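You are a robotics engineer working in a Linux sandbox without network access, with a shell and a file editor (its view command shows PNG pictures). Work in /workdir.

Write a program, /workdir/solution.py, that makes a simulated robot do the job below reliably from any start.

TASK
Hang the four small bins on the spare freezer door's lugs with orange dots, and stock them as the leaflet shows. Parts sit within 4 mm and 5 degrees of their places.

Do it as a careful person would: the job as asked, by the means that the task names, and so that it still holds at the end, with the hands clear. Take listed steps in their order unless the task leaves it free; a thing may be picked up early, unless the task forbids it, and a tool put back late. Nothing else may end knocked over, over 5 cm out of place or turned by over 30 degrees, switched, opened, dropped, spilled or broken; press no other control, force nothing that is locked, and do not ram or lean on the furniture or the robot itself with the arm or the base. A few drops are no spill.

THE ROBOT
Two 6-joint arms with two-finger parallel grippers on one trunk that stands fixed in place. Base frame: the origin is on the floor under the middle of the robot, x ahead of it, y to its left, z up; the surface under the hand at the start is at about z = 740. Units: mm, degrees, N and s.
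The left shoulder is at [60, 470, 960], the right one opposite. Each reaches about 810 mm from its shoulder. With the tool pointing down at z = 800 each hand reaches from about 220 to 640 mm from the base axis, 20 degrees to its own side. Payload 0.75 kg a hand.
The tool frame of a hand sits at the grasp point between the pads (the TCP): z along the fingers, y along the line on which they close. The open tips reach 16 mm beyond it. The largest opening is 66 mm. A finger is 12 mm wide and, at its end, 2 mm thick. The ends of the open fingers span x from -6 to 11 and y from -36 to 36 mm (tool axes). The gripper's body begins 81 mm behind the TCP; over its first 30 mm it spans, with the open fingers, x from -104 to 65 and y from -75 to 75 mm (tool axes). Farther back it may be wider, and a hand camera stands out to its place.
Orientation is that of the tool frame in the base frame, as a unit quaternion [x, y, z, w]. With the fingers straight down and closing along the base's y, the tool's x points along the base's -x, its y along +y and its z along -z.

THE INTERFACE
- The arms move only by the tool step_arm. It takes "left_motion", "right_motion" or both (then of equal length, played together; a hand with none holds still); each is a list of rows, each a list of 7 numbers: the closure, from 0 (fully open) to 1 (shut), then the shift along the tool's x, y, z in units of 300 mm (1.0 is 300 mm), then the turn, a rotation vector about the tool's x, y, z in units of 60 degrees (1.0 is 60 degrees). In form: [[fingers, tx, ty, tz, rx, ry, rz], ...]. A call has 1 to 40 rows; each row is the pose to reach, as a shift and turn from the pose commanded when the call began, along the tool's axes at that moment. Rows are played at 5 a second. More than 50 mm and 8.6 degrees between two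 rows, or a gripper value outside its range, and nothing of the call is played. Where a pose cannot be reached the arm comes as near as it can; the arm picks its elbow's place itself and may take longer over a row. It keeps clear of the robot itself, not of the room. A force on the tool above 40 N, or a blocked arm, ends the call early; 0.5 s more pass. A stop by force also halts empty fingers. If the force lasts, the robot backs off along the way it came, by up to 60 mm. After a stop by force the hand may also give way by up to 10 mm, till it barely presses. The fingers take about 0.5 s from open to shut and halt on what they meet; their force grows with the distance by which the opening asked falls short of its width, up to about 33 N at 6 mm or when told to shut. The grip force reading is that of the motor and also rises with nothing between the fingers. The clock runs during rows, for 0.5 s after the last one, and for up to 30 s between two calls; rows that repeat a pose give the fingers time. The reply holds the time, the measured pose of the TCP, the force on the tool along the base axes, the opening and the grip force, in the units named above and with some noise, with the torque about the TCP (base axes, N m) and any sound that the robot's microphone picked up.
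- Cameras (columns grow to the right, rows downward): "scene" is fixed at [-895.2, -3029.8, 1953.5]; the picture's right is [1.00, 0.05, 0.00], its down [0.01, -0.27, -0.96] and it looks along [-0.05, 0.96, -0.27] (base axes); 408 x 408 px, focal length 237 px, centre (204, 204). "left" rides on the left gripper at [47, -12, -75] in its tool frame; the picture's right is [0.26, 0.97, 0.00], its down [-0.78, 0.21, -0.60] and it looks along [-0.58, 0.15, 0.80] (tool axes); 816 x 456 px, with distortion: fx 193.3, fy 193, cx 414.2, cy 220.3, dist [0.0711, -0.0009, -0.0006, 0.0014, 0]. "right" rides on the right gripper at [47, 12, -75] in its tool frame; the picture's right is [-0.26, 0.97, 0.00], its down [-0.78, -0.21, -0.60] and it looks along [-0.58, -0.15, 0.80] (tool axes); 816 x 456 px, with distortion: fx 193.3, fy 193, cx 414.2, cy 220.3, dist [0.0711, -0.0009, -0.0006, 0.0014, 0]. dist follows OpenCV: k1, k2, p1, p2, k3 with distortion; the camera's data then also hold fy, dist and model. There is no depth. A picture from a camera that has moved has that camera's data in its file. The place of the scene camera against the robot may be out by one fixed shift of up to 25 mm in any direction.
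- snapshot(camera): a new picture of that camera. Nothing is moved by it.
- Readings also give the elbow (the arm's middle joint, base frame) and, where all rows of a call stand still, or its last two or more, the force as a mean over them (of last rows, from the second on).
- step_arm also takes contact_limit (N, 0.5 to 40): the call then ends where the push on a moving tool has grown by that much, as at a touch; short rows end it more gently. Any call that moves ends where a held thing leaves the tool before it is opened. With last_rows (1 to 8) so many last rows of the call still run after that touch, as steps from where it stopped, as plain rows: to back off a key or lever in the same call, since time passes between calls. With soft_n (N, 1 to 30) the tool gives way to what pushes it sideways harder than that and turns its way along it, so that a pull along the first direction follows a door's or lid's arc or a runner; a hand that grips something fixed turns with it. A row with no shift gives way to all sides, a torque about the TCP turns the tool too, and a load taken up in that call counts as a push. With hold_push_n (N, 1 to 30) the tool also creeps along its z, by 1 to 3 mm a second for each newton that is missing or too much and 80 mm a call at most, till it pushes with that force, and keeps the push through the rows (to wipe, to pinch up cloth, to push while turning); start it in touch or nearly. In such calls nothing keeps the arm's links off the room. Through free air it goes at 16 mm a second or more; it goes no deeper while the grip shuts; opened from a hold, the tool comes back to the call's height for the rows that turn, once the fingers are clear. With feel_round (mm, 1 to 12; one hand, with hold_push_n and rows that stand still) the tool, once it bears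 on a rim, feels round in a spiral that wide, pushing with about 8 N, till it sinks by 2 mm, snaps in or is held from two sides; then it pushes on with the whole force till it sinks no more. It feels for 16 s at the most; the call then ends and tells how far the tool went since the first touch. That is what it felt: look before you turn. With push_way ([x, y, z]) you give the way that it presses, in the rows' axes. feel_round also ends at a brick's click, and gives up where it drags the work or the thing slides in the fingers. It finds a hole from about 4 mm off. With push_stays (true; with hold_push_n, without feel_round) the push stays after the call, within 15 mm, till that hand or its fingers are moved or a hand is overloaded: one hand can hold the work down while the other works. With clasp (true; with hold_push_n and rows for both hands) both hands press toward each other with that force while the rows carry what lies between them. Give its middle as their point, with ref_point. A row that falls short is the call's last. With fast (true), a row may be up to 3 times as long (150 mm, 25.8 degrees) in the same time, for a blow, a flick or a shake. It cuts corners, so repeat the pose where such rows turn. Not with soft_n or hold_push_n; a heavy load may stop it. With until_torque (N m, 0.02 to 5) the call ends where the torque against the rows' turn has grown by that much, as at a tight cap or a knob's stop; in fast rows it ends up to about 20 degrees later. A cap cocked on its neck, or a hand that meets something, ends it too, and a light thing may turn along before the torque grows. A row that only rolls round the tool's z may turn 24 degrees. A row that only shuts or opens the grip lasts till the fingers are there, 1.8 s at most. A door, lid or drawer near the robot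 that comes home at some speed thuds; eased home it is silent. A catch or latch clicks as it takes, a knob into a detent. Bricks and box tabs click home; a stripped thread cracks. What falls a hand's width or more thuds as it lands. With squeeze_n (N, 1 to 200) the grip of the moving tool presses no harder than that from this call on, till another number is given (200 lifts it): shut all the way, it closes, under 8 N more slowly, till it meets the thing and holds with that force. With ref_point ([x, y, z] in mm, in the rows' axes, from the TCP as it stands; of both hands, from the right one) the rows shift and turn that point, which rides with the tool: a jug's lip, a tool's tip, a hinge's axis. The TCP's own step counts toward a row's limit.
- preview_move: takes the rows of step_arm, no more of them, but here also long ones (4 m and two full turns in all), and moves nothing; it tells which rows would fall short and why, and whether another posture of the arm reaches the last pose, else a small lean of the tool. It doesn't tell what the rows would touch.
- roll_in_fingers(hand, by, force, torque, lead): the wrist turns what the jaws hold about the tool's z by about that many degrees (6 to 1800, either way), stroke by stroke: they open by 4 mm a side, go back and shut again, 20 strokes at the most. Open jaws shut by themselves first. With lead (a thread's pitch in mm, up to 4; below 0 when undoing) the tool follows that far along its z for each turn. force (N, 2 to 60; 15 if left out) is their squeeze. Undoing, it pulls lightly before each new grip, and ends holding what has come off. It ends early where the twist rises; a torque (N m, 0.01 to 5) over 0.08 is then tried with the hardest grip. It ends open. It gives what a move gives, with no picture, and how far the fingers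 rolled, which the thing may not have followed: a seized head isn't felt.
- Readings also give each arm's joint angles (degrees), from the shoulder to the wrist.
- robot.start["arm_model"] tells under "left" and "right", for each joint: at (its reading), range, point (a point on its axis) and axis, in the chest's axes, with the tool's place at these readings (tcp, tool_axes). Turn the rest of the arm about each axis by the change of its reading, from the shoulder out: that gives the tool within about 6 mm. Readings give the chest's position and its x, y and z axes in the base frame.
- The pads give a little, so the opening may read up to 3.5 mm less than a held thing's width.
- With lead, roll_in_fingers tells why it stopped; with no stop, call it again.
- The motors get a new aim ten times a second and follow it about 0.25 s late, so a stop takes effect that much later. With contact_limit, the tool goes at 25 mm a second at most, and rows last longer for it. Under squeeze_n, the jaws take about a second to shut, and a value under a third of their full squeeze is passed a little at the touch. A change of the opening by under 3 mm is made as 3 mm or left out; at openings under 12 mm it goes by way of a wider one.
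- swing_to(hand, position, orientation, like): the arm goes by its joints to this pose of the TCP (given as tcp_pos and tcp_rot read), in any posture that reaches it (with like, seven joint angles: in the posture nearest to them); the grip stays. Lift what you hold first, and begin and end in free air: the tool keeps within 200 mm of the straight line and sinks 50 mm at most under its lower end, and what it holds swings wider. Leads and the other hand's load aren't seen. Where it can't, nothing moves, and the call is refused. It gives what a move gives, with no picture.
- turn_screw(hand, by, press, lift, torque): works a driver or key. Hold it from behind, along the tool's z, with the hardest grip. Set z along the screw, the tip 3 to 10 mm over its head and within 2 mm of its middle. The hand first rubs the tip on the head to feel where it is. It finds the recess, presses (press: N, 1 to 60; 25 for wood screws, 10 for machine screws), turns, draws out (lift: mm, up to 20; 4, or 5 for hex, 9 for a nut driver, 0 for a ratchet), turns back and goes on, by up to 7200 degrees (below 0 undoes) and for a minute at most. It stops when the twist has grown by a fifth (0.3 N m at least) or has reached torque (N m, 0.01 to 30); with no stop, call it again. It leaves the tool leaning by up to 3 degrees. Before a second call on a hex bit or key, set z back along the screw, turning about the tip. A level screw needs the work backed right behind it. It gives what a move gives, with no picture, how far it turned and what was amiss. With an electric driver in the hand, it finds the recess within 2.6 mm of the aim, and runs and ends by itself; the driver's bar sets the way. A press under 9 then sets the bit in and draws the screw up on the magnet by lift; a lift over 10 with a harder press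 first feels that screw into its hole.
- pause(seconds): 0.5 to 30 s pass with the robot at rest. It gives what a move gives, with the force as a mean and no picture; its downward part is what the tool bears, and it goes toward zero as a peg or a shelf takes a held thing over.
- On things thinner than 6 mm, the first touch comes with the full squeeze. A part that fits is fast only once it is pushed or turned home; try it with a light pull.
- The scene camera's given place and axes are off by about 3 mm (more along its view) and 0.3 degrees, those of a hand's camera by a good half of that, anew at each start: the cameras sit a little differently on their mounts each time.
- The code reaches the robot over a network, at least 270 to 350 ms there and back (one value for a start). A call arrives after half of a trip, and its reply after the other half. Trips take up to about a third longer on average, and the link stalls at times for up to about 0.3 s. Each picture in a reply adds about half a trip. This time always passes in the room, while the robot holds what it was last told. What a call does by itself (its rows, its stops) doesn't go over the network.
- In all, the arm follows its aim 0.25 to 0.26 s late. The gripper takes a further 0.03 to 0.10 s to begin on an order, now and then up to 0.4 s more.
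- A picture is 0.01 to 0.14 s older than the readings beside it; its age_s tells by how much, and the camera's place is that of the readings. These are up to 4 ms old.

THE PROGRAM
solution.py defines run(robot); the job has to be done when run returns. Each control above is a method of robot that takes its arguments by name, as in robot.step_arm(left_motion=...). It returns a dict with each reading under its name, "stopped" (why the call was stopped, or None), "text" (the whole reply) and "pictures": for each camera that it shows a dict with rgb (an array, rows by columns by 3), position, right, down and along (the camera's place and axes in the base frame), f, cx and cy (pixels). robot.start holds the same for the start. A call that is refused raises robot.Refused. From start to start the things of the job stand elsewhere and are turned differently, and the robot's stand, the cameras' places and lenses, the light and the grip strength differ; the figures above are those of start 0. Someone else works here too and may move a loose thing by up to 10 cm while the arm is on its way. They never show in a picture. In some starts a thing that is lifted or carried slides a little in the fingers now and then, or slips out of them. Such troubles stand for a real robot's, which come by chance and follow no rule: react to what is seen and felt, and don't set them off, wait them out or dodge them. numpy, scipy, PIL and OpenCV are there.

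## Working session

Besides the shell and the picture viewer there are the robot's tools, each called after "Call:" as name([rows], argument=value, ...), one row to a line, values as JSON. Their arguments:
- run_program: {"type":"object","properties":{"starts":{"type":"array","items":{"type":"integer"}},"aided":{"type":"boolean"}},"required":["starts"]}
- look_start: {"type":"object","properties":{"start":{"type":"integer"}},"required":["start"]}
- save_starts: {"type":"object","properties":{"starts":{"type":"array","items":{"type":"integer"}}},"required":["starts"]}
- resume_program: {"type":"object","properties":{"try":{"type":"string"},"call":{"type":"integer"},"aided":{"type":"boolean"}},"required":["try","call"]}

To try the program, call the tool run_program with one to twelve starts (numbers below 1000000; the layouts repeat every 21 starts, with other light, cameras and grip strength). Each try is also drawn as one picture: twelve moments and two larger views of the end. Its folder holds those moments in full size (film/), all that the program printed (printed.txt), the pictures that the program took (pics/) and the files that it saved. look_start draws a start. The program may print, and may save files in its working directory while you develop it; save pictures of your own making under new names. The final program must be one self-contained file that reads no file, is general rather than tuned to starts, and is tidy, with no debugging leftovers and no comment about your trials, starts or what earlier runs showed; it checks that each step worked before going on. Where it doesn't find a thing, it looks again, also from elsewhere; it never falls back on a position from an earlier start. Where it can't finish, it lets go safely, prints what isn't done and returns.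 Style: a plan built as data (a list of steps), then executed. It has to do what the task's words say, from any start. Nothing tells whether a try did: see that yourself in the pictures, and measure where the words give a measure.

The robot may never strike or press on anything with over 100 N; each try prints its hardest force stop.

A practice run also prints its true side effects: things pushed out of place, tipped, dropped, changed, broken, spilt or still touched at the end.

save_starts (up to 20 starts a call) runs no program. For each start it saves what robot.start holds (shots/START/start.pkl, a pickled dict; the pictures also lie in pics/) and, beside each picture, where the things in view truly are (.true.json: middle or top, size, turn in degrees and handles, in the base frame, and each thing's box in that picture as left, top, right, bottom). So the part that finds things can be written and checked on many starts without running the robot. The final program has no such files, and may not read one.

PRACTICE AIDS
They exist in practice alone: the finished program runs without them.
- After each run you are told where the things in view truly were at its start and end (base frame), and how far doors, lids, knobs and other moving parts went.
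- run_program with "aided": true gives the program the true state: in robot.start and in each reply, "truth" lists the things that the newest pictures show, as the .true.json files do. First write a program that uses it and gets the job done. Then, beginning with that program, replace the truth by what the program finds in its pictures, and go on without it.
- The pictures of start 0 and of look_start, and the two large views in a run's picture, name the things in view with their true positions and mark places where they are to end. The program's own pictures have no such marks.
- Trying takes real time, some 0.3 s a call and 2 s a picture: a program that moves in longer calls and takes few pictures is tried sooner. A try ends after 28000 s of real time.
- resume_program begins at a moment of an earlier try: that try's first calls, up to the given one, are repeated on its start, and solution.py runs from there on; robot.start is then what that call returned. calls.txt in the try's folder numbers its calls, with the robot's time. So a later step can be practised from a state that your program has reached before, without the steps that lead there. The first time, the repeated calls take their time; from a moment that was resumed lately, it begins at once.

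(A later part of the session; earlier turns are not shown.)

View /workdir/pics/m.png

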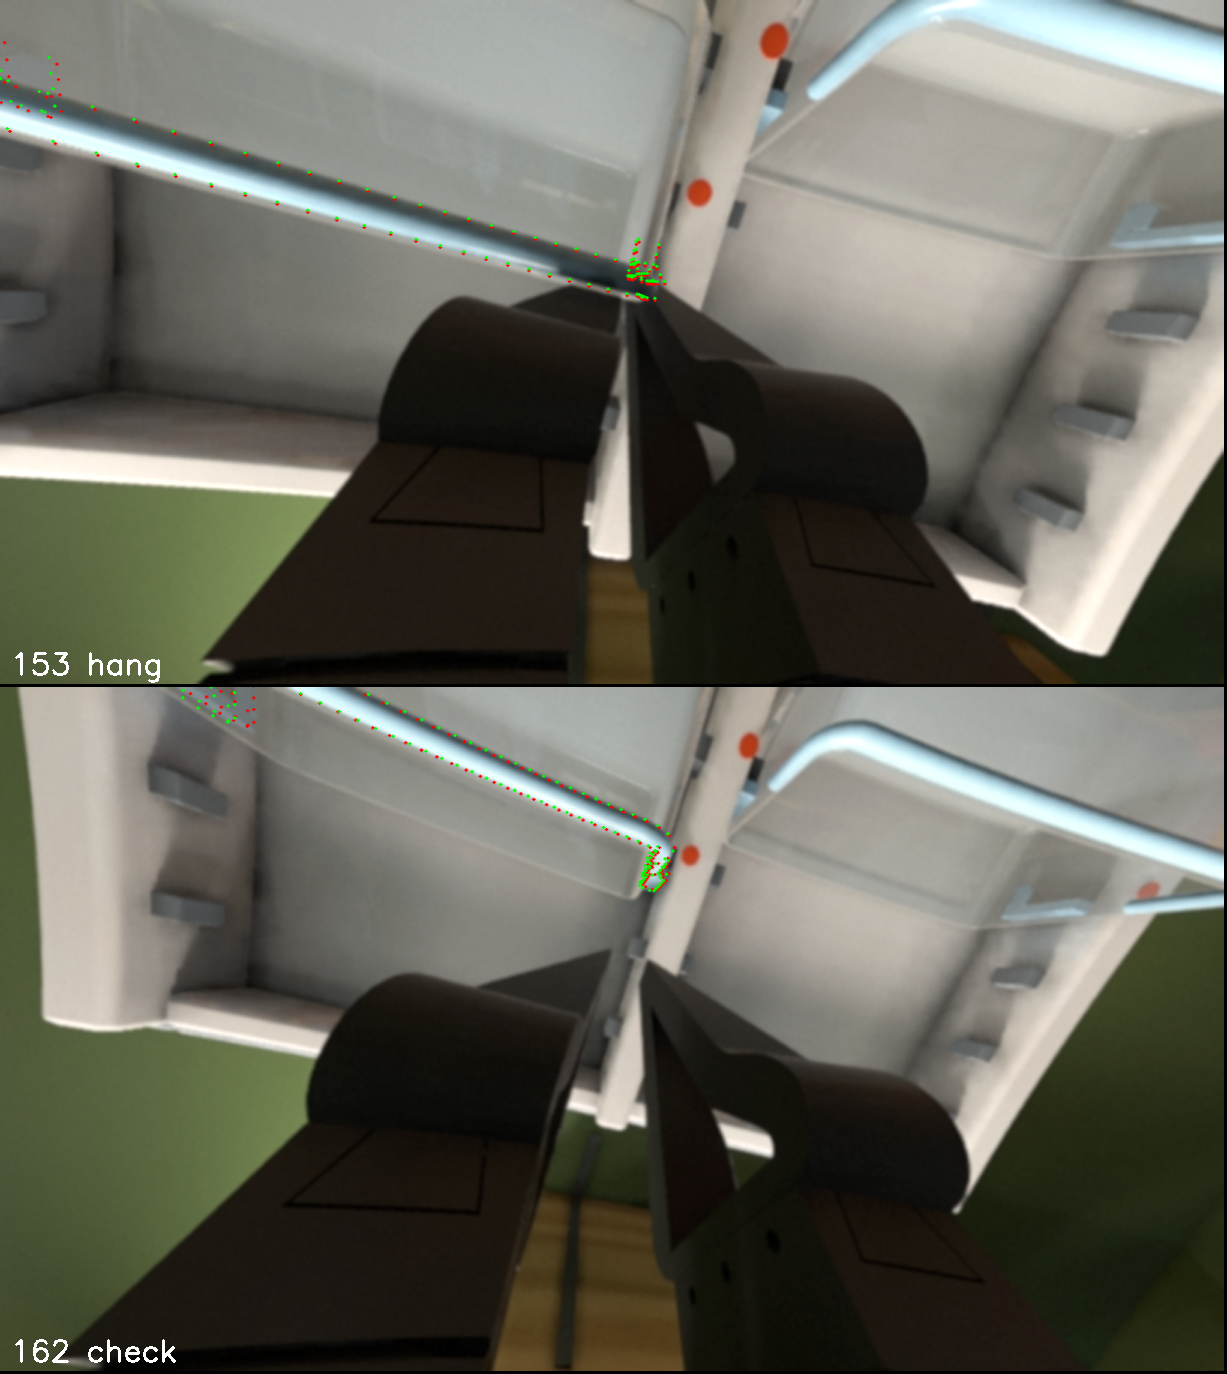

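```bash
cd /workdir; cat src/f_fit.py; sed -n 1,144p src/d_view.py
```

```text
from e_cal import *

# ---------------------------------------------------------------- finding

GRAZING = 0.25    # a face seen more obliquely than this cosine mirrors the room


def edges_near(shape, pose, pivot, view, solids, spread):
    """Compare a shape's outline with a picture.

    For each mark in view: how its pixel moves across the edge with the pose, how sure its place is,
    the offsets of the picture's edges near it, how likely each is the mark's, and the mark's weight.
    """
    marks = shape.marks
    sight = unit(apply(inv(pose), view.pose[:3, 3]) - marks[:, :3])
    first, second = (sight * marks[:, 6:9]).sum(axis=1), (sight * marks[:, 9:12]).sum(axis=1)
    printed = ~marks[:, 9:12].any(axis=1)
    sharp = (marks[:, 6:9] * marks[:, 9:12]).sum(axis=1) < 0.5
    first, second = first > GRAZING * sharp, second > GRAZING * sharp
    crease = sharp & first & second
    shown = np.where(printed, first, crease | (first != second))
    shown[shown] = view.shows(apply(pose, marks[shown, :3]), solids)
    marks, crease = marks[shown], crease[shown]

    points = apply(pose, marks[:, :3])
    pixels, ahead, outside = view.project(np.array(
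        [points] + [apply(pose, marks[:, :3] + 0.5 * marks[:, way]) for way in (np.s_[3:6], np.s_[12:15])]))
    normals = unit(ahead - pixels) @ [[0, 1], [-1, 0]]
    normals *= np.sign((normals * (outside - pixels)).sum(axis=1, keepdims=True))
    nudges = np.array([pivot @ twist(0.1 * step) @ inv(pivot) for step in np.eye(6)])
    rates = 10 * ((view.project(apply(nudges, points)) - pixels) * normals).sum(axis=2).T
    blur = np.hypot(norm(rates * spread, axis=1), 0.6).clip(max=16)

    reach = int(2.5 * blur.max(initial=0)) + 4
    steps = np.arange(-reach, reach + 1.0)
    line = pixels[:, None] + steps[:, None] * normals[:, None]
    colours, tint = view.colours(line), view.tint(marks[:, 15], line)
    change = norm(colours[:, 2:] - colours[:, :-2], axis=2)
    before, peak, after = change[:, :-2], change[:, 1:-1], change[:, 2:]
    offsets = steps[2:-2] + 0.5 * (after - before) / np.maximum(2 * peak - before - after, 1e-6)
    inner, outer = np.maximum(tint[:, :-4], tint[:, 1:-3]), tint[:, 4:]
    clear = sample(view.clear, line) > 0.7
    likely = (ramp(peak / (colours[:, 2:-2].max(axis=2) + 0.1), 0.025, 0.2) * np.sqrt(inner)
              * np.where(crease[:, None], outer, 1 - np.where(marks[:, 15:] == GREY, 0, 0.75) * outer)
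              * (peak > before) * (peak >= after) * clear[:, :-4] * clear[:, 4:])
    weights = (4 * norm(ahead - pixels, axis=1)).clip(max=1) * np.where(crease, 0.5, 1)
    return rates, blur, offsets.clip(-reach, reach), likely, weights


class Fit:
    """The pose at which a shape lies best on the edges in some pictures.

    The spread tells how far the first guess may be off, as shifts and turns in the pivot's frame.
    """

    def __init__(self, shape, guess, views, spread, solids=(), pivot=None):
        start = guess @ shape.middle if pivot is None else pivot
        spread, state, local = np.array(spread, float), np.zeros(6), inv(start) @ guess
        for scale in 1, 0.8, 0.6, 0.4, 0.25, 0.15, 0.08, 0.04, 0, 0:
            pivot = start @ twist(state)
            firmness, pull = np.diag(spread ** -2), -state / spread ** 2
            agreed = self.seen = 0.0
            for view in views:
                rates, blur, offsets, likely, weights = edges_near(
                    shape, pivot @ local, pivot, view, solids, scale * spread)
                shares = likely * np.exp(-0.5 * (offsets / blur[:, None]) ** 2)
                total = shares.sum(axis=1)
                trust = 0.3 * weights / (total + 0.15) / blur ** 2
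                firmness = firmness + rates.T @ (rates * (trust * total)[:, None])
                pull = pull + rates.T @ (trust * (shares * offsets).sum(axis=1))
                agreed += weights @ (likely * (abs(offsets) < 1.2)).sum(axis=1).clip(max=0.3) / 0.3
                self.seen += weights.sum()
            state = state + np.linalg.solve(firmness, pull)
        self.pose = start @ twist(state) @ local
        self.doubt = np.sqrt(np.diag(inv(firmness)))
        self.edges = agreed / (self.seen + 3)
        self.colour = support(shape, self.pose[None], views, solids)[0]


def support(shape, poses, views, solids=()):
    """For each pose, how well the pictures show the shape's colours there, up to 1."""
    coat = shape.coat
    points = apply(poses, coat[:, :3]).swapaxes(0, 1)
    normals = (coat[:, 3:6] @ poses[:, :3, :3].swapaxes(1, 2)).swapaxes(0, 1)
    sums, counts = np.zeros((2,) + points.shape[:2])
    for view in views:
        facing = (normals * unit(view.pose[:3, 3] - points)).sum(axis=2)
        shown = view.shows(points, solids) * np.where(normals.any(axis=2), ramp(facing, 0.1, 0.5), 1)
        sums += shown * view.tint(coat[:, 6], view.project(points))
        counts += shown
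    has, lacks = coat[:, 7] > 0, coat[:, 7] < 0
    return (sums[has].sum(axis=0) / (counts[has].sum(axis=0) + 2)
            - sums[lacks].sum(axis=0) / (counts[lacks].sum(axis=0) + 2))


def best_views(views, points, solids, count=7):
    """The views that show most of the points, and from nearest."""
    worth = [np.sum(view.shows(points, solids) / norm(points - view.pose[:3, 3], axis=1)) for view in views]
    return [views[k] for k in np.argsort(worth)[-count:]]


def guesses(shape, views, solids, count):
    """Poses at which the shape, standing on the table among the solids, may be."""
    hearts = np.array(list(itertools.product(range(320, 720, 4), range(-420, 660, 4), [TABLE + 3 + shape.heart[2]])))
    shown = np.array([view.shows(hearts, solids) for view in views])
    tinted = np.array([sample(view.tints[shape.tint], view.project(hearts)) for view in views])
    votes = (tinted * shown).sum(axis=0) / (shown.sum(axis=0) + 0.5)
    turns = turn("z", np.arange(0, shape.symmetry or 1, 6 if shape is BIN else 15)) @ shift(-np.array(shape.heart))
    hearts = hearts[np.argsort(-votes)[:min(40000 // len(turns), (votes > 0.15).sum())]]
    if not len(hearts):
        return []
    poses = (np.array([shift(heart) for heart in hearts])[:, None] @ turns).reshape(-1, 4, 4)
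    values, cells = np.zeros(len(poses)), (poses[:, :2, 3] // 120) @ [1, 100]
    for cell in np.unique(cells):
        part = poses[cells == cell]
        values[cells == cell] = support(shape, part, best_views(views, part[::20, :3, 3] + [0, 0, 50], solids))
    found = []
    while len(found) < count and values.max() > 0.2:
        found.append(poses[values.argmax()])
        values[norm(poses[:, :3, 3] - found[-1][:3, 3], axis=1) < 25] = 0
    return found
from c_shape import *

# ---------------------------------------------------------------- pictures

CLEAR_ROWS = 420    # the hand's body hides the rows below


def eye_pose(picture):
    left, _, right = np.linalg.svd(np.c_[picture["right"], picture["down"], picture["along"]])
    pose = shift(picture["position"])
    pose[:3, :3] = left @ right
    return pose


def sample(image, pixels):
    """Values of an image of bytes between its pixels, from 0 to 1."""
    grid = pixels.reshape(-1, 2).astype(np.float32)
    grid = np.pad(grid, ((0, -len(grid) % 512 or 512), (0, 0))).reshape(-1, 512, 2)
    values = cv2.remap(image, grid, None, cv2.INTER_LINEAR, borderMode=cv2.BORDER_REPLICATE)
    values = values.reshape((-1,) + image.shape[2:])[:pixels.size // 2]
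    return values.reshape(pixels.shape[:-1] + image.shape[2:]) / np.float32(255)


class View:
    """A picture of a hand camera, placed by the calibration of its arm."""

    def __init__(self, picture, calibration, opening):
        self.calibration, self.opening = calibration, opening
        self.image = cv2.GaussianBlur(picture["rgb"], (0, 0), 0.7)
        self.focus = np.array([picture["f"], picture["fy"]])
        self.centre = np.array([picture["cx"], picture["cy"]]) - 0.5
        self.distortion = np.asarray(picture["dist"], float)
        self.joints = calibration.readings(picture)
        self.dots, self.whites = self.find_dots(picture["rgb"])

    @property
    def tool(self):
        return self.calibration.tool(self.joints)

    @property
    def pose(self):
        placed = self.calibration.placed
        if self not in placed:
            placed[self] = self.calibration.camera(self.joints)
        return placed[self]

    def pixels(self, local):
        """Pixels of points in the camera's frame; far outside for points it cannot see."""
        depth = np.maximum(local[..., 2], 1e-3)
        x, y = local[..., 0] / depth, local[..., 1] / depth
        k1, k2, p1, p2, _ = self.distortion
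        r = np.minimum(x * x + y * y, 12)
        gain = 1 + r * (k1 + k2 * r)
        bent = np.stack([x * gain + 2 * p1 * x * y + p2 * (r + 2 * x * x),
                         y * gain + 2 * p2 * x * y + p1 * (r + 2 * y * y)], axis=-1)
        return np.clip(bent, -20, 20) * self.focus + self.centre

    def project(self, points):
        return self.pixels(apply(inv(self.pose), points))

    def rays(self, pixels):
        """Directions of pixels in the camera's frame."""
        bent = (pixels - self.centre) / self.focus
        straight = bent
        for _ in range(12):
            seen = (self.pixels(np.c_[straight, np.ones(len(bent))]) - self.centre) / self.focus
            straight = straight + 0.6 * (bent - seen)
        return unit(np.c_[straight, np.ones(len(bent))])

    def clear(self):
        """Image that is white where neither the fingers nor the hand's body are in the way."""
        height, width = self.image.shape[:2]
        grid = np.stack(np.meshgrid(np.arange(1.5, width, 4), np.arange(1.5, height, 4)), axis=-1)
        eye = self.calibration.eye
        far = apply(eye, 300 * self.rays(grid.reshape(-1, 2)))
        hidden = np.any([part.moved(pose).hides(eye[:3, 3], far, 1.2)
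                         for pose in finger_poses(self.opening) for part in FINGER], axis=0)
        clear = cv2.resize(np.uint8(255) * ~hidden.reshape(grid.shape[:2]), (width, height))
        clear[:2] = clear[CLEAR_ROWS:] = clear[:, :2] = clear[:, -2:] = 0
        return clear

    def colours(self, pixels):
        """The colours of pixels, with the door's white as 1."""
        return sample(self.image, pixels) * 255 / self.calibration.white

    def tints(self):
        """Images of how well each pixel has each tint. Glare may hide blue or yellow."""
        planes = np.array(cv2.split(self.image), np.float32)
        glare = ramp(planes, 240, 250)
        planes /= self.calibration.white[:, None, None]
        light = planes.max(axis=0) + 0.06
        red, green, blue = planes / light
        tints = {
            BLUE: np.maximum(ramp(np.minimum(green, blue) - red, 0.06, 0.13) * ramp(light, 0.2, 0.35)
                             * ramp(blue - green, -0.06, 0), 0.5 * glare[1] * glare[2]),
            ORANGE: ramp(red - green, 0.2, 0.3) * ramp(green - blue, 0.1, 0.2),
            YELLOW: np.maximum(ramp(2 * green - red - blue, 0.22, 0.4) * ramp(green - red, 0.12, 0.05),
                               0.5 * glare[0] * glare[1]),
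            GREEN: ramp(green - red, 0, 0.12) * ramp(green - blue, 0.1, 0.2),
            PURPLE: ramp(np.minimum(red, blue) - green, 0.1, 0.22),
            GREY: ramp(abs(red - green) + abs(green - blue), 0.35, 0.2)}
        return [(255 * tints[tint]).astype(np.uint8) for tint in sorted(tints)]

    def tint(self, tints, pixels):
        """How well the pixels have their tints, one tint for each along the first axis."""
        values = np.zeros(pixels.shape[:-1])
        for tint in np.unique(tints):
            values[tints == tint] = sample(self.tints[int(tint)], pixels[tints == tint])
        return values

    def shows(self, points, solids=()):
        """Which points are in the picture, clear of the hand and in front of the solids."""
        seen, eye = sample(self.clear, self.project(points)) > 0.7, self.pose[:3, 3]
        for solid in solids:
            seen[seen] = ~solid.hides(eye, points[seen], 0.5)
        return seen

    @staticmethod
    def find_dots(rgb):
        """Middles of the orange spots that lie on a pale ground, and the colours of that ground."""
        image = cv2.GaussianBlur(rgb[:CLEAR_ROWS].astype(np.float32), (0, 0), 0.6) + 1
        red, green, blue = np.moveaxis(image, -1, 0)
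        orange = (red > 1.3 * green) & (red > 1.4 * blue) & (red > 30) & (green > 0.8 * blue)
        _, labels, boxes, _ = cv2.connectedComponentsWithStats(orange.astype(np.uint8))
        dots, whites = [], []
        for label, (x, y, wide, high, area) in enumerate(boxes):
            if not (max(3, 0.35 * wide * high) < area < 1500 and 4 < x < image.shape[1] - wide - 4
                    and 4 < y < CLEAR_ROWS - high - 4):
                continue
            window = np.s_[y - 4:y + high + 4, x - 4:x + wide + 4]
            spot = (labels[window] == label).astype(np.uint8)
            near, around = (cv2.dilate(spot, np.ones((size, size))) > 0 for size in (5, 7))
            ground = image[window][around & ~near]
            white = np.median(ground, axis=0)
            if white[2] < 0.7 * white[0] or (ground.max(axis=1) < 0.35 * white.max()).mean() > 0.02:
                continue
            strength = (image[window] / white) @ [1, -0.5, -0.5]
            weights = ramp(strength / np.percentile(strength[spot > 0], 75), 0.15, 0.85) * near
            if weights.sum() > 1:
                dots.append([np.average(axis, weights=weights) for axis in np.mgrid[window][::-1]])
                whites.append(white)
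        return np.reshape(dots, (-1, 2)), np.reshape(whites, (-1, 3))
```

```bash
cd /workdir; wc -l src/*.py; cat src/i_job.py
```

```text
  124 src/a_geo.py
  105 src/b_solid.py
  132 src/c_shape.py
  144 src/d_view.py
  132 src/e_cal.py
  121 src/f_fit.py
  310 src/g_arm.py
  127 src/h_grasp.py
  598 src/i_job.py
 1793 total
from h_grasp import *

# --------------------------------------------------------------------- job

# Tool poses (x, y, z, heading, pitch, roll) that show the door's dots from many sides, and the table.
DOOR_LOOKS = {
    "left": [(380, 310, 970, 10, 25, 5), (390, 260, 1090, -55, 45, -85), (430, 240, 1110, -55, 30, -80),
             (450, 290, 990, -70, 30, -70), (440, 30, 1010, 5, 20, 50), (350, 30, 1040, -20, 20, 5),
             (300, 110, 1010, 0, 40, -15), (370, 120, 1090, 5, 70, 85), (500, 110, 960, 10, 60, 20)],
    "right": [(380, -120, 1030, 20, 30, 15), (320, -70, 980, -10, 25, -5), (400, 0, 1090, 25, 40, 35),
              (360, 100, 1080, 45, 40, 15), (460, -20, 1010, 45, 40, -25), (430, 10, 1090, 50, 30, 70),
              (400, -60, 1080, 55, 20, 60), (440, -120, 1030, 85, 25, 80), (420, -200, 1000, 60, 55, 90)]}
TABLE_LOOKS = {
    "left": [(330, 170, 1000, -20, 20, 0), (420, 370, 990, -45, 30, -10), (320, 390, 990, -20, 20, 0)],
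    "right": [(310, -30, 960, 20, 30, 0), (440, -150, 970, 55, 30, 20), (370, -170, 1040, 40, 20, 30),
              (280, -170, 1000, 40, 30, 15)]}
CLOSE_LOOKS = [(-85, 0, 25, 0, 45, 0), (-75, 55, 45, -30, 40, 0), (-75, -55, 45, 30, 40, 0)]    # from a thing's top
SIDESTEPS = [(0, 0, 0), (-20, 90, 30), (-20, -90, 30)]    # of all looks, while something is not found
PARKED = {"left": aim((300, 470, 1130), 0, 0), "right": aim((300, -470, 1130), 0, 0)}
FURNITURE = [block((330, 1000), (-900, 900), (690, TABLE + 14)), block((-200, 200), (-600, 600), (600, 850))]
UNSEEN = [block((590, 800), (-200, 450), (700, 1240)), block((300, 900), (-900, 1000), (700, TABLE + 135))]

# How far a thing may be from where it is thought to be: mm along and degrees about its own axes.
ON_TABLE = (6, 6, 0.7, 0.01, 0.01, 6)
ON_DOOR = (6, 5, 2, 0.7, 1.5, 5)
AT_FINGERS = (2, 2, 0.7, 0.3, 0.3, 2)
IN_HAND = {BIN: (1.5, 0.3, 1.2, 0.8, 4, 0.7), CAN: (2, 0.5, 3, 2, 5, 2),
           CARTON: (0.8, 1.5, 2, 3, 4, 1), BOX: (0.8, 1.5, 2, 3, 4, 1)}
ALLOWED = 4.0     # mm and degrees that a thing may be off its place
TOLERANCE = 2.4   # mm across the floor from which on goods are nudged nearer
PRESS = 8.0       # N beyond a thing's weight under which a fingertip drags it along
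NUDGES, TRIES = 8, 14    # at most, for one thing and for one step

Move = collections.namedtuple("Move", "value arm thing pose grasp")
NO_MOVE = Move(-np.inf, None, None, None, None)
DETOUR = {BIN: 8.5, CAN: 5, CARTON: 4, BOX: 4}    # mm of room that setting it down on the way must gain


class Job:
    """What is known of the table and the door, and the skills that change them."""

    def __init__(self, robot, plan):
        self.wanted = collections.Counter(step.shape for step in plan)
        self.troubles = (Trouble, robot.Refused)
        self.arms = [Arm(robot, hand) for hand in ("left", "right")]
        self.door, self.levels, self.things = None, None, []
        self.span, self.grounds = (np.inf, -np.inf), []
        self.sure = False    # whether all things are where they are thought to be

    # ---- the room

    def screens(self, but=None):
        """The solids that may hide a thing."""
        return ([solid.moved(self.door) for solid in DOOR_BODY]
                + [solid for thing in self.things if thing is not but and thing.shape is not BIN
                   for solid in thing.solids])

    def obstacles(self, arm, but=None):
        """The solids to keep off. Beyond the span of the job's things, clutter is assumed."""
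        if not self.things:
            return FURNITURE + UNSEEN
        clutter = [block((330, 1000), ys, (TABLE, TABLE + height)) for margin, height in ((17, 78), (45, 135))
                   for ys in ((-900, self.span[0] - margin), (self.span[1] + margin, 1000))]
        return (FURNITURE + clutter + [solid.moved(self.door) for solid in DOOR_BODY + DOOR_PARTS]
                + [solid for thing in self.things if thing not in (but, arm.held) for solid in thing.solids])

    def leave(self, arm, goal):
        """Take an empty hand to a pose high over the table."""
        solids = self.obstacles(arm)
        if arm.tool[2, 3] < TABLE + 180:
            arm.rise(solids + UNSEEN[1:])
        arm.travel(goal, solids)

    def take_turn(self, arm=None):
        """Park the arms but this one."""
        for other in self.arms:
            if other is not arm and norm(other.tool[:3, 3] - PARKED[other.hand][:3, 3]) > 40:
                self.leave(other, PARKED[other.hand])

    def tour(self, arm, looks, sidestep):
        """Pictures from those of the looks that are free."""
        self.take_turn(arm)
        views = []
        for look in looks:
            goal = aim(np.add(look[:3], sidestep), *look[3:])
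            joints = arm.calibration.joints(goal)
            if joint_room(joints) > 0 and arm.clearance(joints, self.obstacles(arm), arm.skin()) > 12:
                self.leave(arm, goal)
                if arm.closure < 1:
                    arm.grip(0)
                views.append(arm.look())
        return views

    def calibrate(self, arm):
        """Find the door, calibrate an arm on it, and return the pictures taken."""
        views = []
        for sidestep in SIDESTEPS:
            views += self.tour(arm, DOOR_LOOKS[arm.hand] + TABLE_LOOKS[arm.hand], sidestep)
            with contextlib.suppress(Trouble):
                self.door, self.levels = arm.calibration.settle(views, self.door)
                return views
        raise Trouble(f"the {arm.hand} camera does not find the door's orange dots")

    def survey(self):
        self.find([view for arm in self.arms for view in self.calibrate(arm)])
        if not self.sure:
            self.review()
        self.note_grounds()

    def note_grounds(self):
        """Take the ground under and between the bins, and that of the goods, to be flat: its outline and height."""
        for shapes in [BIN], [CAN, CARTON, BOX]:
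            things = [thing for thing in self.things if thing.shape in shapes]
            height = np.median([thing.pose[2, 3] for thing in things] or TABLE)
            points = [apply(thing.pose, thing.shape.skin) * [1, 1, 0] + z * UP
                      for thing in things if abs(thing.pose[2, 3] - height) < 2 for z in (TABLE - 9, TABLE + 120)]
            self.grounds += [(Solid(np.vstack(points)), height)] if points else []

    def find(self, views):
        """Find the loose things anew in the pictures."""
        before, self.things = self.things, [thing for thing in self.things if thing.step]
        for shape, count in (self.wanted - collections.Counter(thing.shape for thing in self.things)).items():
            poses = [thing.pose for thing in before if thing.shape is shape and not thing.step]
            poses = [pose for pose in poses if pose[2, 3] < TABLE + 8]
            poses += guesses(shape, views, self.screens(), count + 5)
            fits = [Fit(shape, pose, best_views(views, apply(pose, shape.coat[:, :3]), self.screens()),
                        (8, 8, 3, 0.01, 0.01, 8), self.screens()) for pose in poses]
            for fit in sorted(fits, key=lambda fit: -fit.edges * fit.colour):
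                others = [solid for thing in self.things for solid in thing.solids]
                inner = apply(fit.pose, shape.skin - 1.5 * unit(shape.skin - shape.middle[:3, 3]))
                if count and fit.edges > 0.6 and least_gap(inner, others) > -0.7:
                    self.things.append(Thing(shape, fit.pose))
                    count -= 1
        for thing in self.things:
            ys = apply(thing.pose, thing.shape.skin)[:, 1]
            self.span = min(self.span[0], ys.min()), max(self.span[1], ys.max())
        self.sure = len(self.things) == self.wanted.total()

    def review(self):
        """Look over the table again, from more and more places until all things are found."""
        views = []
        for sidestep in SIDESTEPS:
            views += [view for arm in self.arms for view in self.tour(arm, TABLE_LOOKS[arm.hand], sidestep)]
            self.find(views)
            if self.sure:
                return
        self.sure = True

    def measure(self, arm, thing, spread, views=(), least=0.45):
        """Look at a thing from where the arm is, note its pose, and return how far that has changed."""
        views, shape, pivot = views or [arm.look()], thing.shape, None
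        if thing is arm.held:
            thing.pose, shape = arm.tool @ arm.hold, shape.gripped
            pivot = thing.pose @ shift(apply(inv(arm.hold), PADS))
        spread = np.multiply(spread, [1] * 5 + [bool(shape.symmetry) or 0.01])
        fit = Fit(shape, thing.pose, views, spread, self.screens(thing), pivot)
        if fit.edges < 0.6 or shape.apart(thing.pose, fit.pose) > 3:
            wider = Fit(shape, thing.pose, views, 2.5 * spread, self.screens(thing), pivot)
            fit = wider if wider.edges > fit.edges + 0.06 else fit
        if fit.edges < least:
            raise Trouble(f"the {shape.name} is not where it should be")
        change, thing.pose = shape.apart(thing.pose, fit.pose), fit.pose
        thing.seen = thing is not arm.held
        if thing is arm.held:
            arm.hold = inv(arm.tool) @ fit.pose
        return change

    def glance(self, *arguments, **options):
        """Measure a thing if it shows well enough, and else keep to what is known."""
        try:
            return self.measure(*arguments, **options)
        except Trouble:
            return 0.0

    def inspect(self, thing):
        """Look for a thing on the door from more and more sides. If it is not there, it is lost."""
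        top, views = apply(thing.pose, thing.shape.size * UP), []
        for arm in sorted(self.arms, key=lambda arm: norm(arm.tool[:3, 3] - top)):
            views += self.tour(arm, CLOSE_LOOKS, top)
            with contextlib.suppress(Trouble):
                if views:
                    self.measure(arm, thing, ON_DOOR, views)
                    return
        self.things.remove(thing)
        raise Trouble(f"the {thing.shape.name} is not on the door")

    # ---- choosing

    def best_way(self, arm, solids, hold, opening, ways):
        """The value of the roomiest way for a thing held so, and that way."""
        tools = np.array([way.poses[::-1] for way in ways]) @ inv(hold)
        value, index = arm.easiest(np.concatenate([tools, tools[:, :1] @ LEAVING], axis=1),
                                   np.array([way.cost for way in ways]), solids, opening, -3 if arm.held else 0)
        return value, None if index is None else ways[index]

    def endings(self, thing, grasps, ways):
        """The arms and grasps with which a thing can go one of the ways, best first."""
        found = []
        for arm in self.arms:
            solids = self.obstacles(arm, thing)
            for grasp in grasps[thing.shape]:
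                value, way = self.best_way(arm, solids, inv(grasp.lifted), grasp.going, ways)
                if way:
                    found.append((value - grasp.cost, arm, grasp, way))
        return sorted(found, key=lambda ending: -ending[0])

    def best_move(self, thing, poses, endings, worth=-np.inf):
        """The best move, if it beats that worth, that takes a thing from one of the poses to one of the endings."""
        best, poses = NO_MOVE, np.vstack([twins(thing.shape, pose) for pose in poses])
        solids = {arm: self.obstacles(arm, thing) for arm in self.arms}
        lift, least = (0, -0.5) if thing.step else (25, 2.5)
        for value, arm, grasp, way in endings:
            if value <= worth:
                break
            tools = poses @ grasp.pose
            swing = abs(arm.calibration.joints(tools) - arm.calibration.joints(way.poses[0] @ grasp.pose))
            ease, index = arm.easiest(np.stack([tools, tools @ BACK_OFF, shift(0, 0, lift) @ tools], axis=1),
                                      0.012 * np.nansum(swing, axis=1), solids[arm], grasp.coming, least)
            if value + 0.8 * (ease - AMPLE) > worth:
                worth = value + 0.8 * (ease - AMPLE)
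                best = Move(worth, arm, thing, poses[index], grasp)
        return best

    def staging_poses(self, thing):
        """Free poses on the flat ground that things have stood on."""
        others = [solid for other in self.things if other is not thing for solid in other.solids]
        turns = turn("z", (0, -20, 20, -40, -60) if thing.shape.symmetry else (0,))
        poses = []
        for ground, height in self.grounds:
            xs, ys, _ = map(np.arange, ground.corners.min(axis=0), ground.corners.max(axis=0), (14, 24, 1))
            poses += [pose for x, y in itertools.product(xs, ys) for pose in shift(x, y, height) @ turns
                      if ground.gap(apply(pose, thing.shape.skin)).max() < 3
                      and least_gap(apply(pose, thing.shape.skin), others, 13) > 12]
        return poses

    def choose(self, things, ways):
        """A move of one of the things toward its place, and the ways for that move.

        A thing that is awkward to take straight there is first set down where it is easier to take.
        """
        endings = self.endings(things[0], CARRYING, ways)
        best = max((self.best_move(thing, [thing.pose], endings) for thing in things), key=lambda move: move.value)
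        worth, chosen, detour = best.value, ways, DETOUR[things[0].shape]
        for thing in things if endings and worth < endings[0][0] - detour else ():
            poses = self.staging_poses(thing)
            for _ in range(4):
                later = self.best_move(thing, poses, endings, worth + detour) if poses else NO_MOVE
                if later is NO_MOVE:
                    break
                down = ways_down(thing.shape, later.pose)
                move = self.best_move(thing, [thing.pose], self.endings(thing, PASSING, down), worth)
                both = min(later.value - detour, move.value) - 0.1 * (AMPLE - move.value)
                if both > worth:
                    best, worth, chosen = move, both, down
                poses = [pose for pose in poses if thing.shape.apart(pose, later.pose) > 50]
        if best is NO_MOVE:
            raise Trouble(f"no arm can bring a {things[0].shape.name} to its place")
        return best, chosen

    # ---- handling

    def pick(self, move, lift):
        arm, thing, grasp = move.arm, move.thing, move.grasp
        self.take_turn(arm)
        thing.pose, arm.grasp = move.pose, grasp
        arm.grip(grasp.coming)
        arm.travel(thing.pose @ grasp.pose @ BACK_OFF, self.obstacles(arm))
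        if self.measure(arm, thing, ON_DOOR if thing.step else ON_TABLE) > 8:
            raise Trouble(f"the {thing.shape.name} has moved")
        arm.settle(thing.pose @ grasp.pose @ BACK_OFF, tolerance=2)
< truncated lines 282-299 >
...ways for the thing as it now sits in the hand."""
        _, way = self.best_way(arm, self.obstacles(arm), arm.hold, arm.grasp.going, ways)
        if not way:
            raise Trouble(f"the {arm.held.shape.name} sits badly in the fingers")
        return way

    def carry(self, arm, ways):
        """Bring the held thing to the start of a way, and return that way."""
        arm.rise(self.obstacles(arm))
        for _ in range(3):
            way = self.way_for(arm, ways)
            arm.travel(way.poses[0] @ inv(arm.hold), self.obstacles(arm))
            if self.measure(arm, arm.held, IN_HAND[arm.held.shape]) < 3:
                return way
        raise Trouble(f"the {arm.held.shape.name} keeps sliding in the fingers")

    def steer(self, arm, pose, tolerance=1.0, speed=8):
        """Bring the held thing to a pose."""
        goal = pose @ inv(arm.hold)
        arm.glide(goal, speed=speed)
        arm.settle(goal, arm.hold[:3, 3], tolerance)

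    def set_down(self, arm, way, ways=()):
        """Take fine aim just over the floor, where nothing holds the arm back; lower the thing until it lands well."""
        thing, offset = arm.held, -0.5 * UP
        ways = [other for other in ways if abs(heading_of(inv(other.poses[-1]) @ way.poses[-1])) < 1]
        for pose in way.poses[1:-2]:
            self.steer(arm, pose, 1.8)
        for count in range(4):
            arm.load = -thing.shape.weight * UP
            self.steer(arm, way.poses[-2], 1.5)
            if thing.step:
                if self.glance(arm, thing, IN_HAND[thing.shape]) > 1.5:
                    way = self.way_for(arm, ways)
                self.steer(arm, way.poses[-2], 0.9)
            arm.glide(shift(offset) @ way.poses[-1] @ inv(arm.hold), speed=4, free=False)
            arm.bear(0 * UP)
            miss = (way.poses[-1] - arm.tool @ arm.hold)[:3, 3]
            if norm(miss * [0.6, 1, 0.5]) < (1.6 + 0.3 * count if thing.step else 4):
                break
            offset = np.clip(offset + 0.6 * miss, -3, 3)
        if abs(miss[2]) > 8:
            raise Trouble(f"the {thing.shape.name} does not go down")
        self.let_go(arm, way.rest)

    def hang(self, arm, place):
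        """Lead the bin in by the corner that is held, feel for the rib, push it home and lower it."""
        side = np.sign(inv(arm.hold)[1, 3])

        def pose(near, far, across=0.0, height=RAISED):
            yaw = np.degrees(np.arctan2(side * (far - near), 176))
            return place @ shift((near + far) / 2 + 36, side * across, height) @ turn("z", yaw) @ shift(-36, 0, 0)

        def push(*poses):
            arm.glide(*(pose @ inv(arm.hold) for pose in poses), speed=5, free=False)
            if (inv(poses[-1]) @ arm.tool @ arm.hold)[0, 3] < -8:
                raise Trouble("the bin catches on the door")

        self.steer(arm, pose(-39, -50, -3))
        push(pose(-26, -38, -3), pose(-26, -38, 3))
        push(pose(-20, -20, 2))
        push(pose(-5, -5))
        self.glance(arm, arm.held, IN_HAND[BIN])
        self.steer(arm, pose(-3, -3))
        push(pose(1.5, 2.5))
        push(pose(1.5, 2.5, 0, -2))
        arm.bear(0 * UP)
        self.let_go(arm, place)

    def let_go(self, arm, rest):
        thing = arm.held
        wider = [opening for opening in arm.grasp.going + np.array([3, 6]) if opening <= FULL_OPENING
                 and arm.clearance(arm.joints, self.obstacles(arm), hand_skin(opening)) > 2]
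        arm.grip(max(wider, default=arm.grasp.going), rows=5)
        arm.held, thing.pose = None, rest
        arm.withdraw(arm.tool @ BACK_OFF, 8)
        self.check(arm, thing)

    def check(self, arm, thing):
        """See where a thing has come to rest, and its neighbours too."""
        views = [arm.look()]
        self.measure(arm, thing, ON_DOOR if thing.step else ON_TABLE, views)
        for other in self.things:
            if other is not thing and other.shape is thing.shape and norm((other.pose - thing.pose)[:3, 3]) < 100:
                self.glance(arm, other, AT_FINGERS, views, least=0.7)

    def clear_hands(self):
        """Back out of a trouble, and put what is held down on the table."""
        for arm in self.arms:
            if arm.held:
                arm.grip(0, arm.held.shape.squeeze, rows=7)
                arm.held.step = None
                arm.held = arm.held if arm.grips(arm.held.shape) else None
            arm.load = (-arm.held.shape.weight if arm.held else 0) * UP
            if arm.trail and not arm.held and arm.grasp:
                arm.grip(arm.grasp.going)
            arm.retrace()
            if arm.held:
                thing = arm.held
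                arm.rise(self.obstacles(arm))
                self.glance(arm, thing, IN_HAND[thing.shape])
                way = self.way_for(arm, [
                    way._replace(cost=0.01 * norm(pose[:3, 3] - thing.pose[:3, 3]) + 5 * (pose is thing.home))
                    for pose in [thing.home] + self.staging_poses(thing) for way in ways_down(thing.shape, pose)])
                arm.travel(way.poses[0] @ inv(arm.hold), self.obstacles(arm))
                self.set_down(arm, way)

    # ---- the steps

    def place_of(self, step):
        column = DOT_SIDES[step.column].mean()
        height = LUG_HEIGHTS[self.levels[step.column][step.level]] - HOOK_HEIGHT
        place = self.door @ shift(BIN_DEPTH, column, height)
        if step.shape is BIN:
            return place
        holder = min((thing.pose for thing in self.things if thing.shape is BIN),
                     key=lambda pose: norm(pose[:3, 3] - place[:3, 3]))
        return place @ shift(0, step.across + np.clip(0.6 * (inv(place) @ holder)[1, 3], -1.5, 1.5), FLOOR)

    def bring(self, step):
        """Take a loose thing to the step's place, or nearer to it."""
        if not self.sure:
            self.review()
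        place = self.place_of(step)
        ways = ways_in(step.shape, place)
        loose = [thing for thing in self.things if thing.shape is step.shape and not thing.step]
        if not loose:
            raise Trouble(f"no loose {step.shape.name} is in sight")
        move, chosen = self.choose(loose, ways)
        self.pick(move, 25)
        way = self.carry(move.arm, chosen)
        move.thing.step = step if chosen is ways else None
        if move.thing.step and step.shape is BIN:
            self.hang(move.arm, place)
        else:
            self.set_down(move.arm, way, chosen)

    def miss(self, thing):
        """The level shift that would bring a thing's middle to its place."""
        return ((self.place_of(thing.step) - thing.pose) @ thing.shape.middle)[:3, 3] * [1, 1, 0]

    def askew(self, thing):
        """The turn, in degrees, that would square a pack with its place."""
        return thing.shape.symmetry and (heading_of(inv(thing.pose) @ self.place_of(thing.step)) + 90) % 180 - 90

    def wants_nudge(self, thing):
        error = max(norm(self.miss(thing)), 0.75 * abs(self.askew(thing)))
        return thing.nudges < NUDGES and error > TOLERANCE + 0.2 * thing.nudges

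    def reach_for(self, thing, spot, touches, away, stroke):
        """Bring shut fingertips to a spot beside the middle of a thing's top; return the arm and its pose there."""
        def at_spot():
            return shift(apply(thing.pose, thing.shape.size * UP) + spot)

        tools, costs = map(np.array, zip(*touches))
        solids, touching = self.obstacles(self.arms[0]), at_spot() @ tools
        runs = np.stack([touching, shift(1.4 * norm(self.miss(thing)) * stroke) @ touching, shift(away) @ touching,
                         shift(away) @ touching @ BACK_OFF], axis=1)
        free = [least_gap(apply(run[-1], hand_skin(FULL_OPENING)), solids) > 4 for run in runs]
        _, index, arm = max(((*arm.easiest(runs[free], costs[free], self.obstacles(arm, thing), 0, 1), arm)
                             for arm in self.arms), key=lambda choice: choice[0])
        if index is None:
            raise Trouble(f"no fingertip reaches the {thing.shape.name}")
        self.take_turn(arm)
        arm.grasp = None
        arm.grip(0)
        arm.travel(runs[free][index, -1], solids)
        arm.grip(FULL_OPENING, rows=5)
        self.measure(arm, thing, ON_DOOR)
        goal, thing.seen = at_spot() @ tools[free][index], False
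        arm.grip(0, rows=5)
        arm.glide(shift(away) @ goal)
        arm.settle(shift(away) @ goal, TIPS, 1.2, heights=0.7)
        arm.glide(goal, speed=3, free=False)
        return arm, goal

    def shove(self, thing, way):
        """Push a thing along and square: inward low on its front, else with a slanting finger on its top's edge."""
        toward, reach = way, thing.shape.size[0] / 2
        if thing.shape.symmetry:
            axis = abs(way @ thing.pose[:3, :2]).argmax()
            toward = unit(thing.pose[:3, axis] * [1, 1, 0]) * np.sign(way @ thing.pose[:3, axis])
            reach = thing.shape.size[axis] / 2
        depth, away, stroke = 2.5, 7 * UP, 0.3 * toward - 0.25 * UP
        if toward[0] > 0.7:
            depth, away, stroke = thing.shape.size[2] - RIM[1] - 6, -6 * toward, 0.7 * toward
        arm, goal = self.reach_for(thing, -reach * toward, shoves(toward, depth), away, stroke)
        for _ in range(8):
            left, askew = self.miss(thing) @ toward, self.askew(thing)
            left = max(left, min(abs(askew) - 1, left + 2.5))
            if left < 1:
                break
            goal = shift(min(left, 4) * stroke) @ goal
            arm.glide(shift(np.clip(4 * askew, -9, 9) * np.cross(toward, UP)) @ goal, speed=3, free=False)
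            self.measure(arm, thing, AT_FINGERS)
            thing.seen = False
        return arm, away

    def drag(self, thing, way):
        """Draw a thing along under the fingertips."""
        arm, _ = self.reach_for(thing, -12 * way - UP, presses(), 7 * UP, way)
        move, press = self.miss(thing), PRESS + thing.shape.weight + min(thing.nudges, 4)
        if move @ way > 1.5:
            arm.draw(move + thing.slack * way, press, 0.2 * (press + thing.shape.weight))
            thing.pose = shift(0.7 * move) @ thing.pose
        return arm, 7 * UP

    def nudge(self, thing):
        """Move goods that stand off their place. Cartons are too low for the pads to reach their tops."""
        miss = self.miss(thing)
        depth_first = norm(miss) < TOLERANCE or thing.shape is CARTON and abs(miss[0]) > 2
        way = unit(np.array([miss[0] + 1, 0, 0]) if depth_first else miss)
        shoved = way[0] > 0.7 or thing.shape is CARTON or abs(self.askew(thing)) > 3
        thing.nudges += 1
        arm, away = (self.shove if shoved else self.drag)(thing, way)
        arm.glide(shift(1.4 * away) @ arm.tool, speed=4)
        arm.withdraw(arm.tool @ BACK_OFF, 10)
        arm.grip(FULL_OPENING, rows=5)
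        self.check(arm, thing)
        thing.slack = np.clip(thing.slack + min(self.miss(thing) @ way, 2.5), 0, 5)

    def rehang(self, thing):
        """Lift a bin that hangs badly off its lugs and hang it again, unless it is stocked."""
        place = self.place_of(thing.step)
        if any(other is not thing and norm(other.pose[:3, 3] - place[:3, 3]) < 80 for other in self.things):
            return False
        move = self.best_move(thing, [thing.pose], self.endings(thing, UNHOOKING, [Way([place], place, 0)]))
        if move is not NO_MOVE:
            self.pick(move, RAISED + place[2, 3] - thing.pose[2, 3])
            self.hang(move.arm, place)
        return move is not NO_MOVE

    def error(self, step):
        """How far the step's thing was seen from its place, in mm or degrees; and that thing."""
        for thing in self.things:
            if thing.step is step:
                place = self.place_of(step)
                if step.shape is BIN:    # the ribs leave it no play to speak of
                    place = place @ shift(0, np.clip((inv(place) @ thing.pose)[1, 3], -4, 4), 0)
                    return step.shape.apart(thing.pose, place), thing
                apart = step.shape.apart(thing.pose, place)    # goods stand flat on the floor unless far from it
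                return max(norm(self.miss(thing)), abs(self.askew(thing)), apart / 2), thing
        return np.inf, None

    def perform(self, step):
        """Work on a step until a look shows that it is done."""
        setbacks = collections.Counter()
        for _ in range(TRIES):
            try:
                self.clear_hands()
                error, thing = self.error(step)
                if not thing:
                    self.bring(step)
                elif not thing.seen:
                    self.inspect(thing)
                elif step.shape is BIN:
                    if error < ALLOWED or not self.rehang(thing):
                        break
                elif self.wants_nudge(thing):
                    self.nudge(thing)
                else:
                    break
            except self.troubles as trouble:
                print(f"To {step.words}: {trouble}.")
                self.sure = False
                setbacks[str(trouble)] += 1
                if setbacks[str(trouble)] > 3:
                    break
        if self.error(step)[0] > ALLOWED * (1.5 if step.shape is BIN else 3):
            raise Trouble(f"could not {step.words}")

    def finish(self):
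        """Leave both hands empty, open and clear."""
        with contextlib.suppress(*self.troubles):
            self.clear_hands()
        for arm in self.arms:
            if not arm.held:
                with contextlib.suppress(*self.troubles):
                    self.leave(arm, PARKED[arm.hand])
                    arm.grip(FULL_OPENING)


LEFT, RIGHT = LOWER, UPPER = 0, 1
Step = collections.namedtuple("Step", "words shape column level across")
PLAN = [
    Step("hang the lower left bin", BIN, LEFT, LOWER, 0),
    Step("hang the lower right bin", BIN, RIGHT, LOWER, 0),
    Step("stand the left can in the lower left bin", CAN, LEFT, LOWER, 56.5),
    Step("stand the middle can in the lower left bin", CAN, LEFT, LOWER, 0),
    Step("stand the right can in the lower left bin", CAN, LEFT, LOWER, -56.5),
    Step("stand the left carton in the lower right bin", CARTON, RIGHT, LOWER, 42),
    Step("stand the right carton in the lower right bin", CARTON, RIGHT, LOWER, -42),
    Step("hang the upper left bin", BIN, LEFT, UPPER, 0),
    Step("hang the upper right bin", BIN, RIGHT, UPPER, 0),
    Step("stand the box in the upper left bin", BOX, LEFT, UPPER, 0),
]


def run(robot):
    job = Job(robot, PLAN)
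    try:
        job.survey()
        for count, step in enumerate(PLAN):
            job.perform(step)
            for earlier in PLAN[:count]:
                job.perform(earlier)
    except job.troubles as trouble:
        print(f"Giving up: {trouble}.")
    job.finish()
    undone = [step.words for step in PLAN if job.error(step)[0] > ALLOWED]
    print("Not done: " + "; ".join(undone) + "." if undone else "All bins are hung and stocked.")
```

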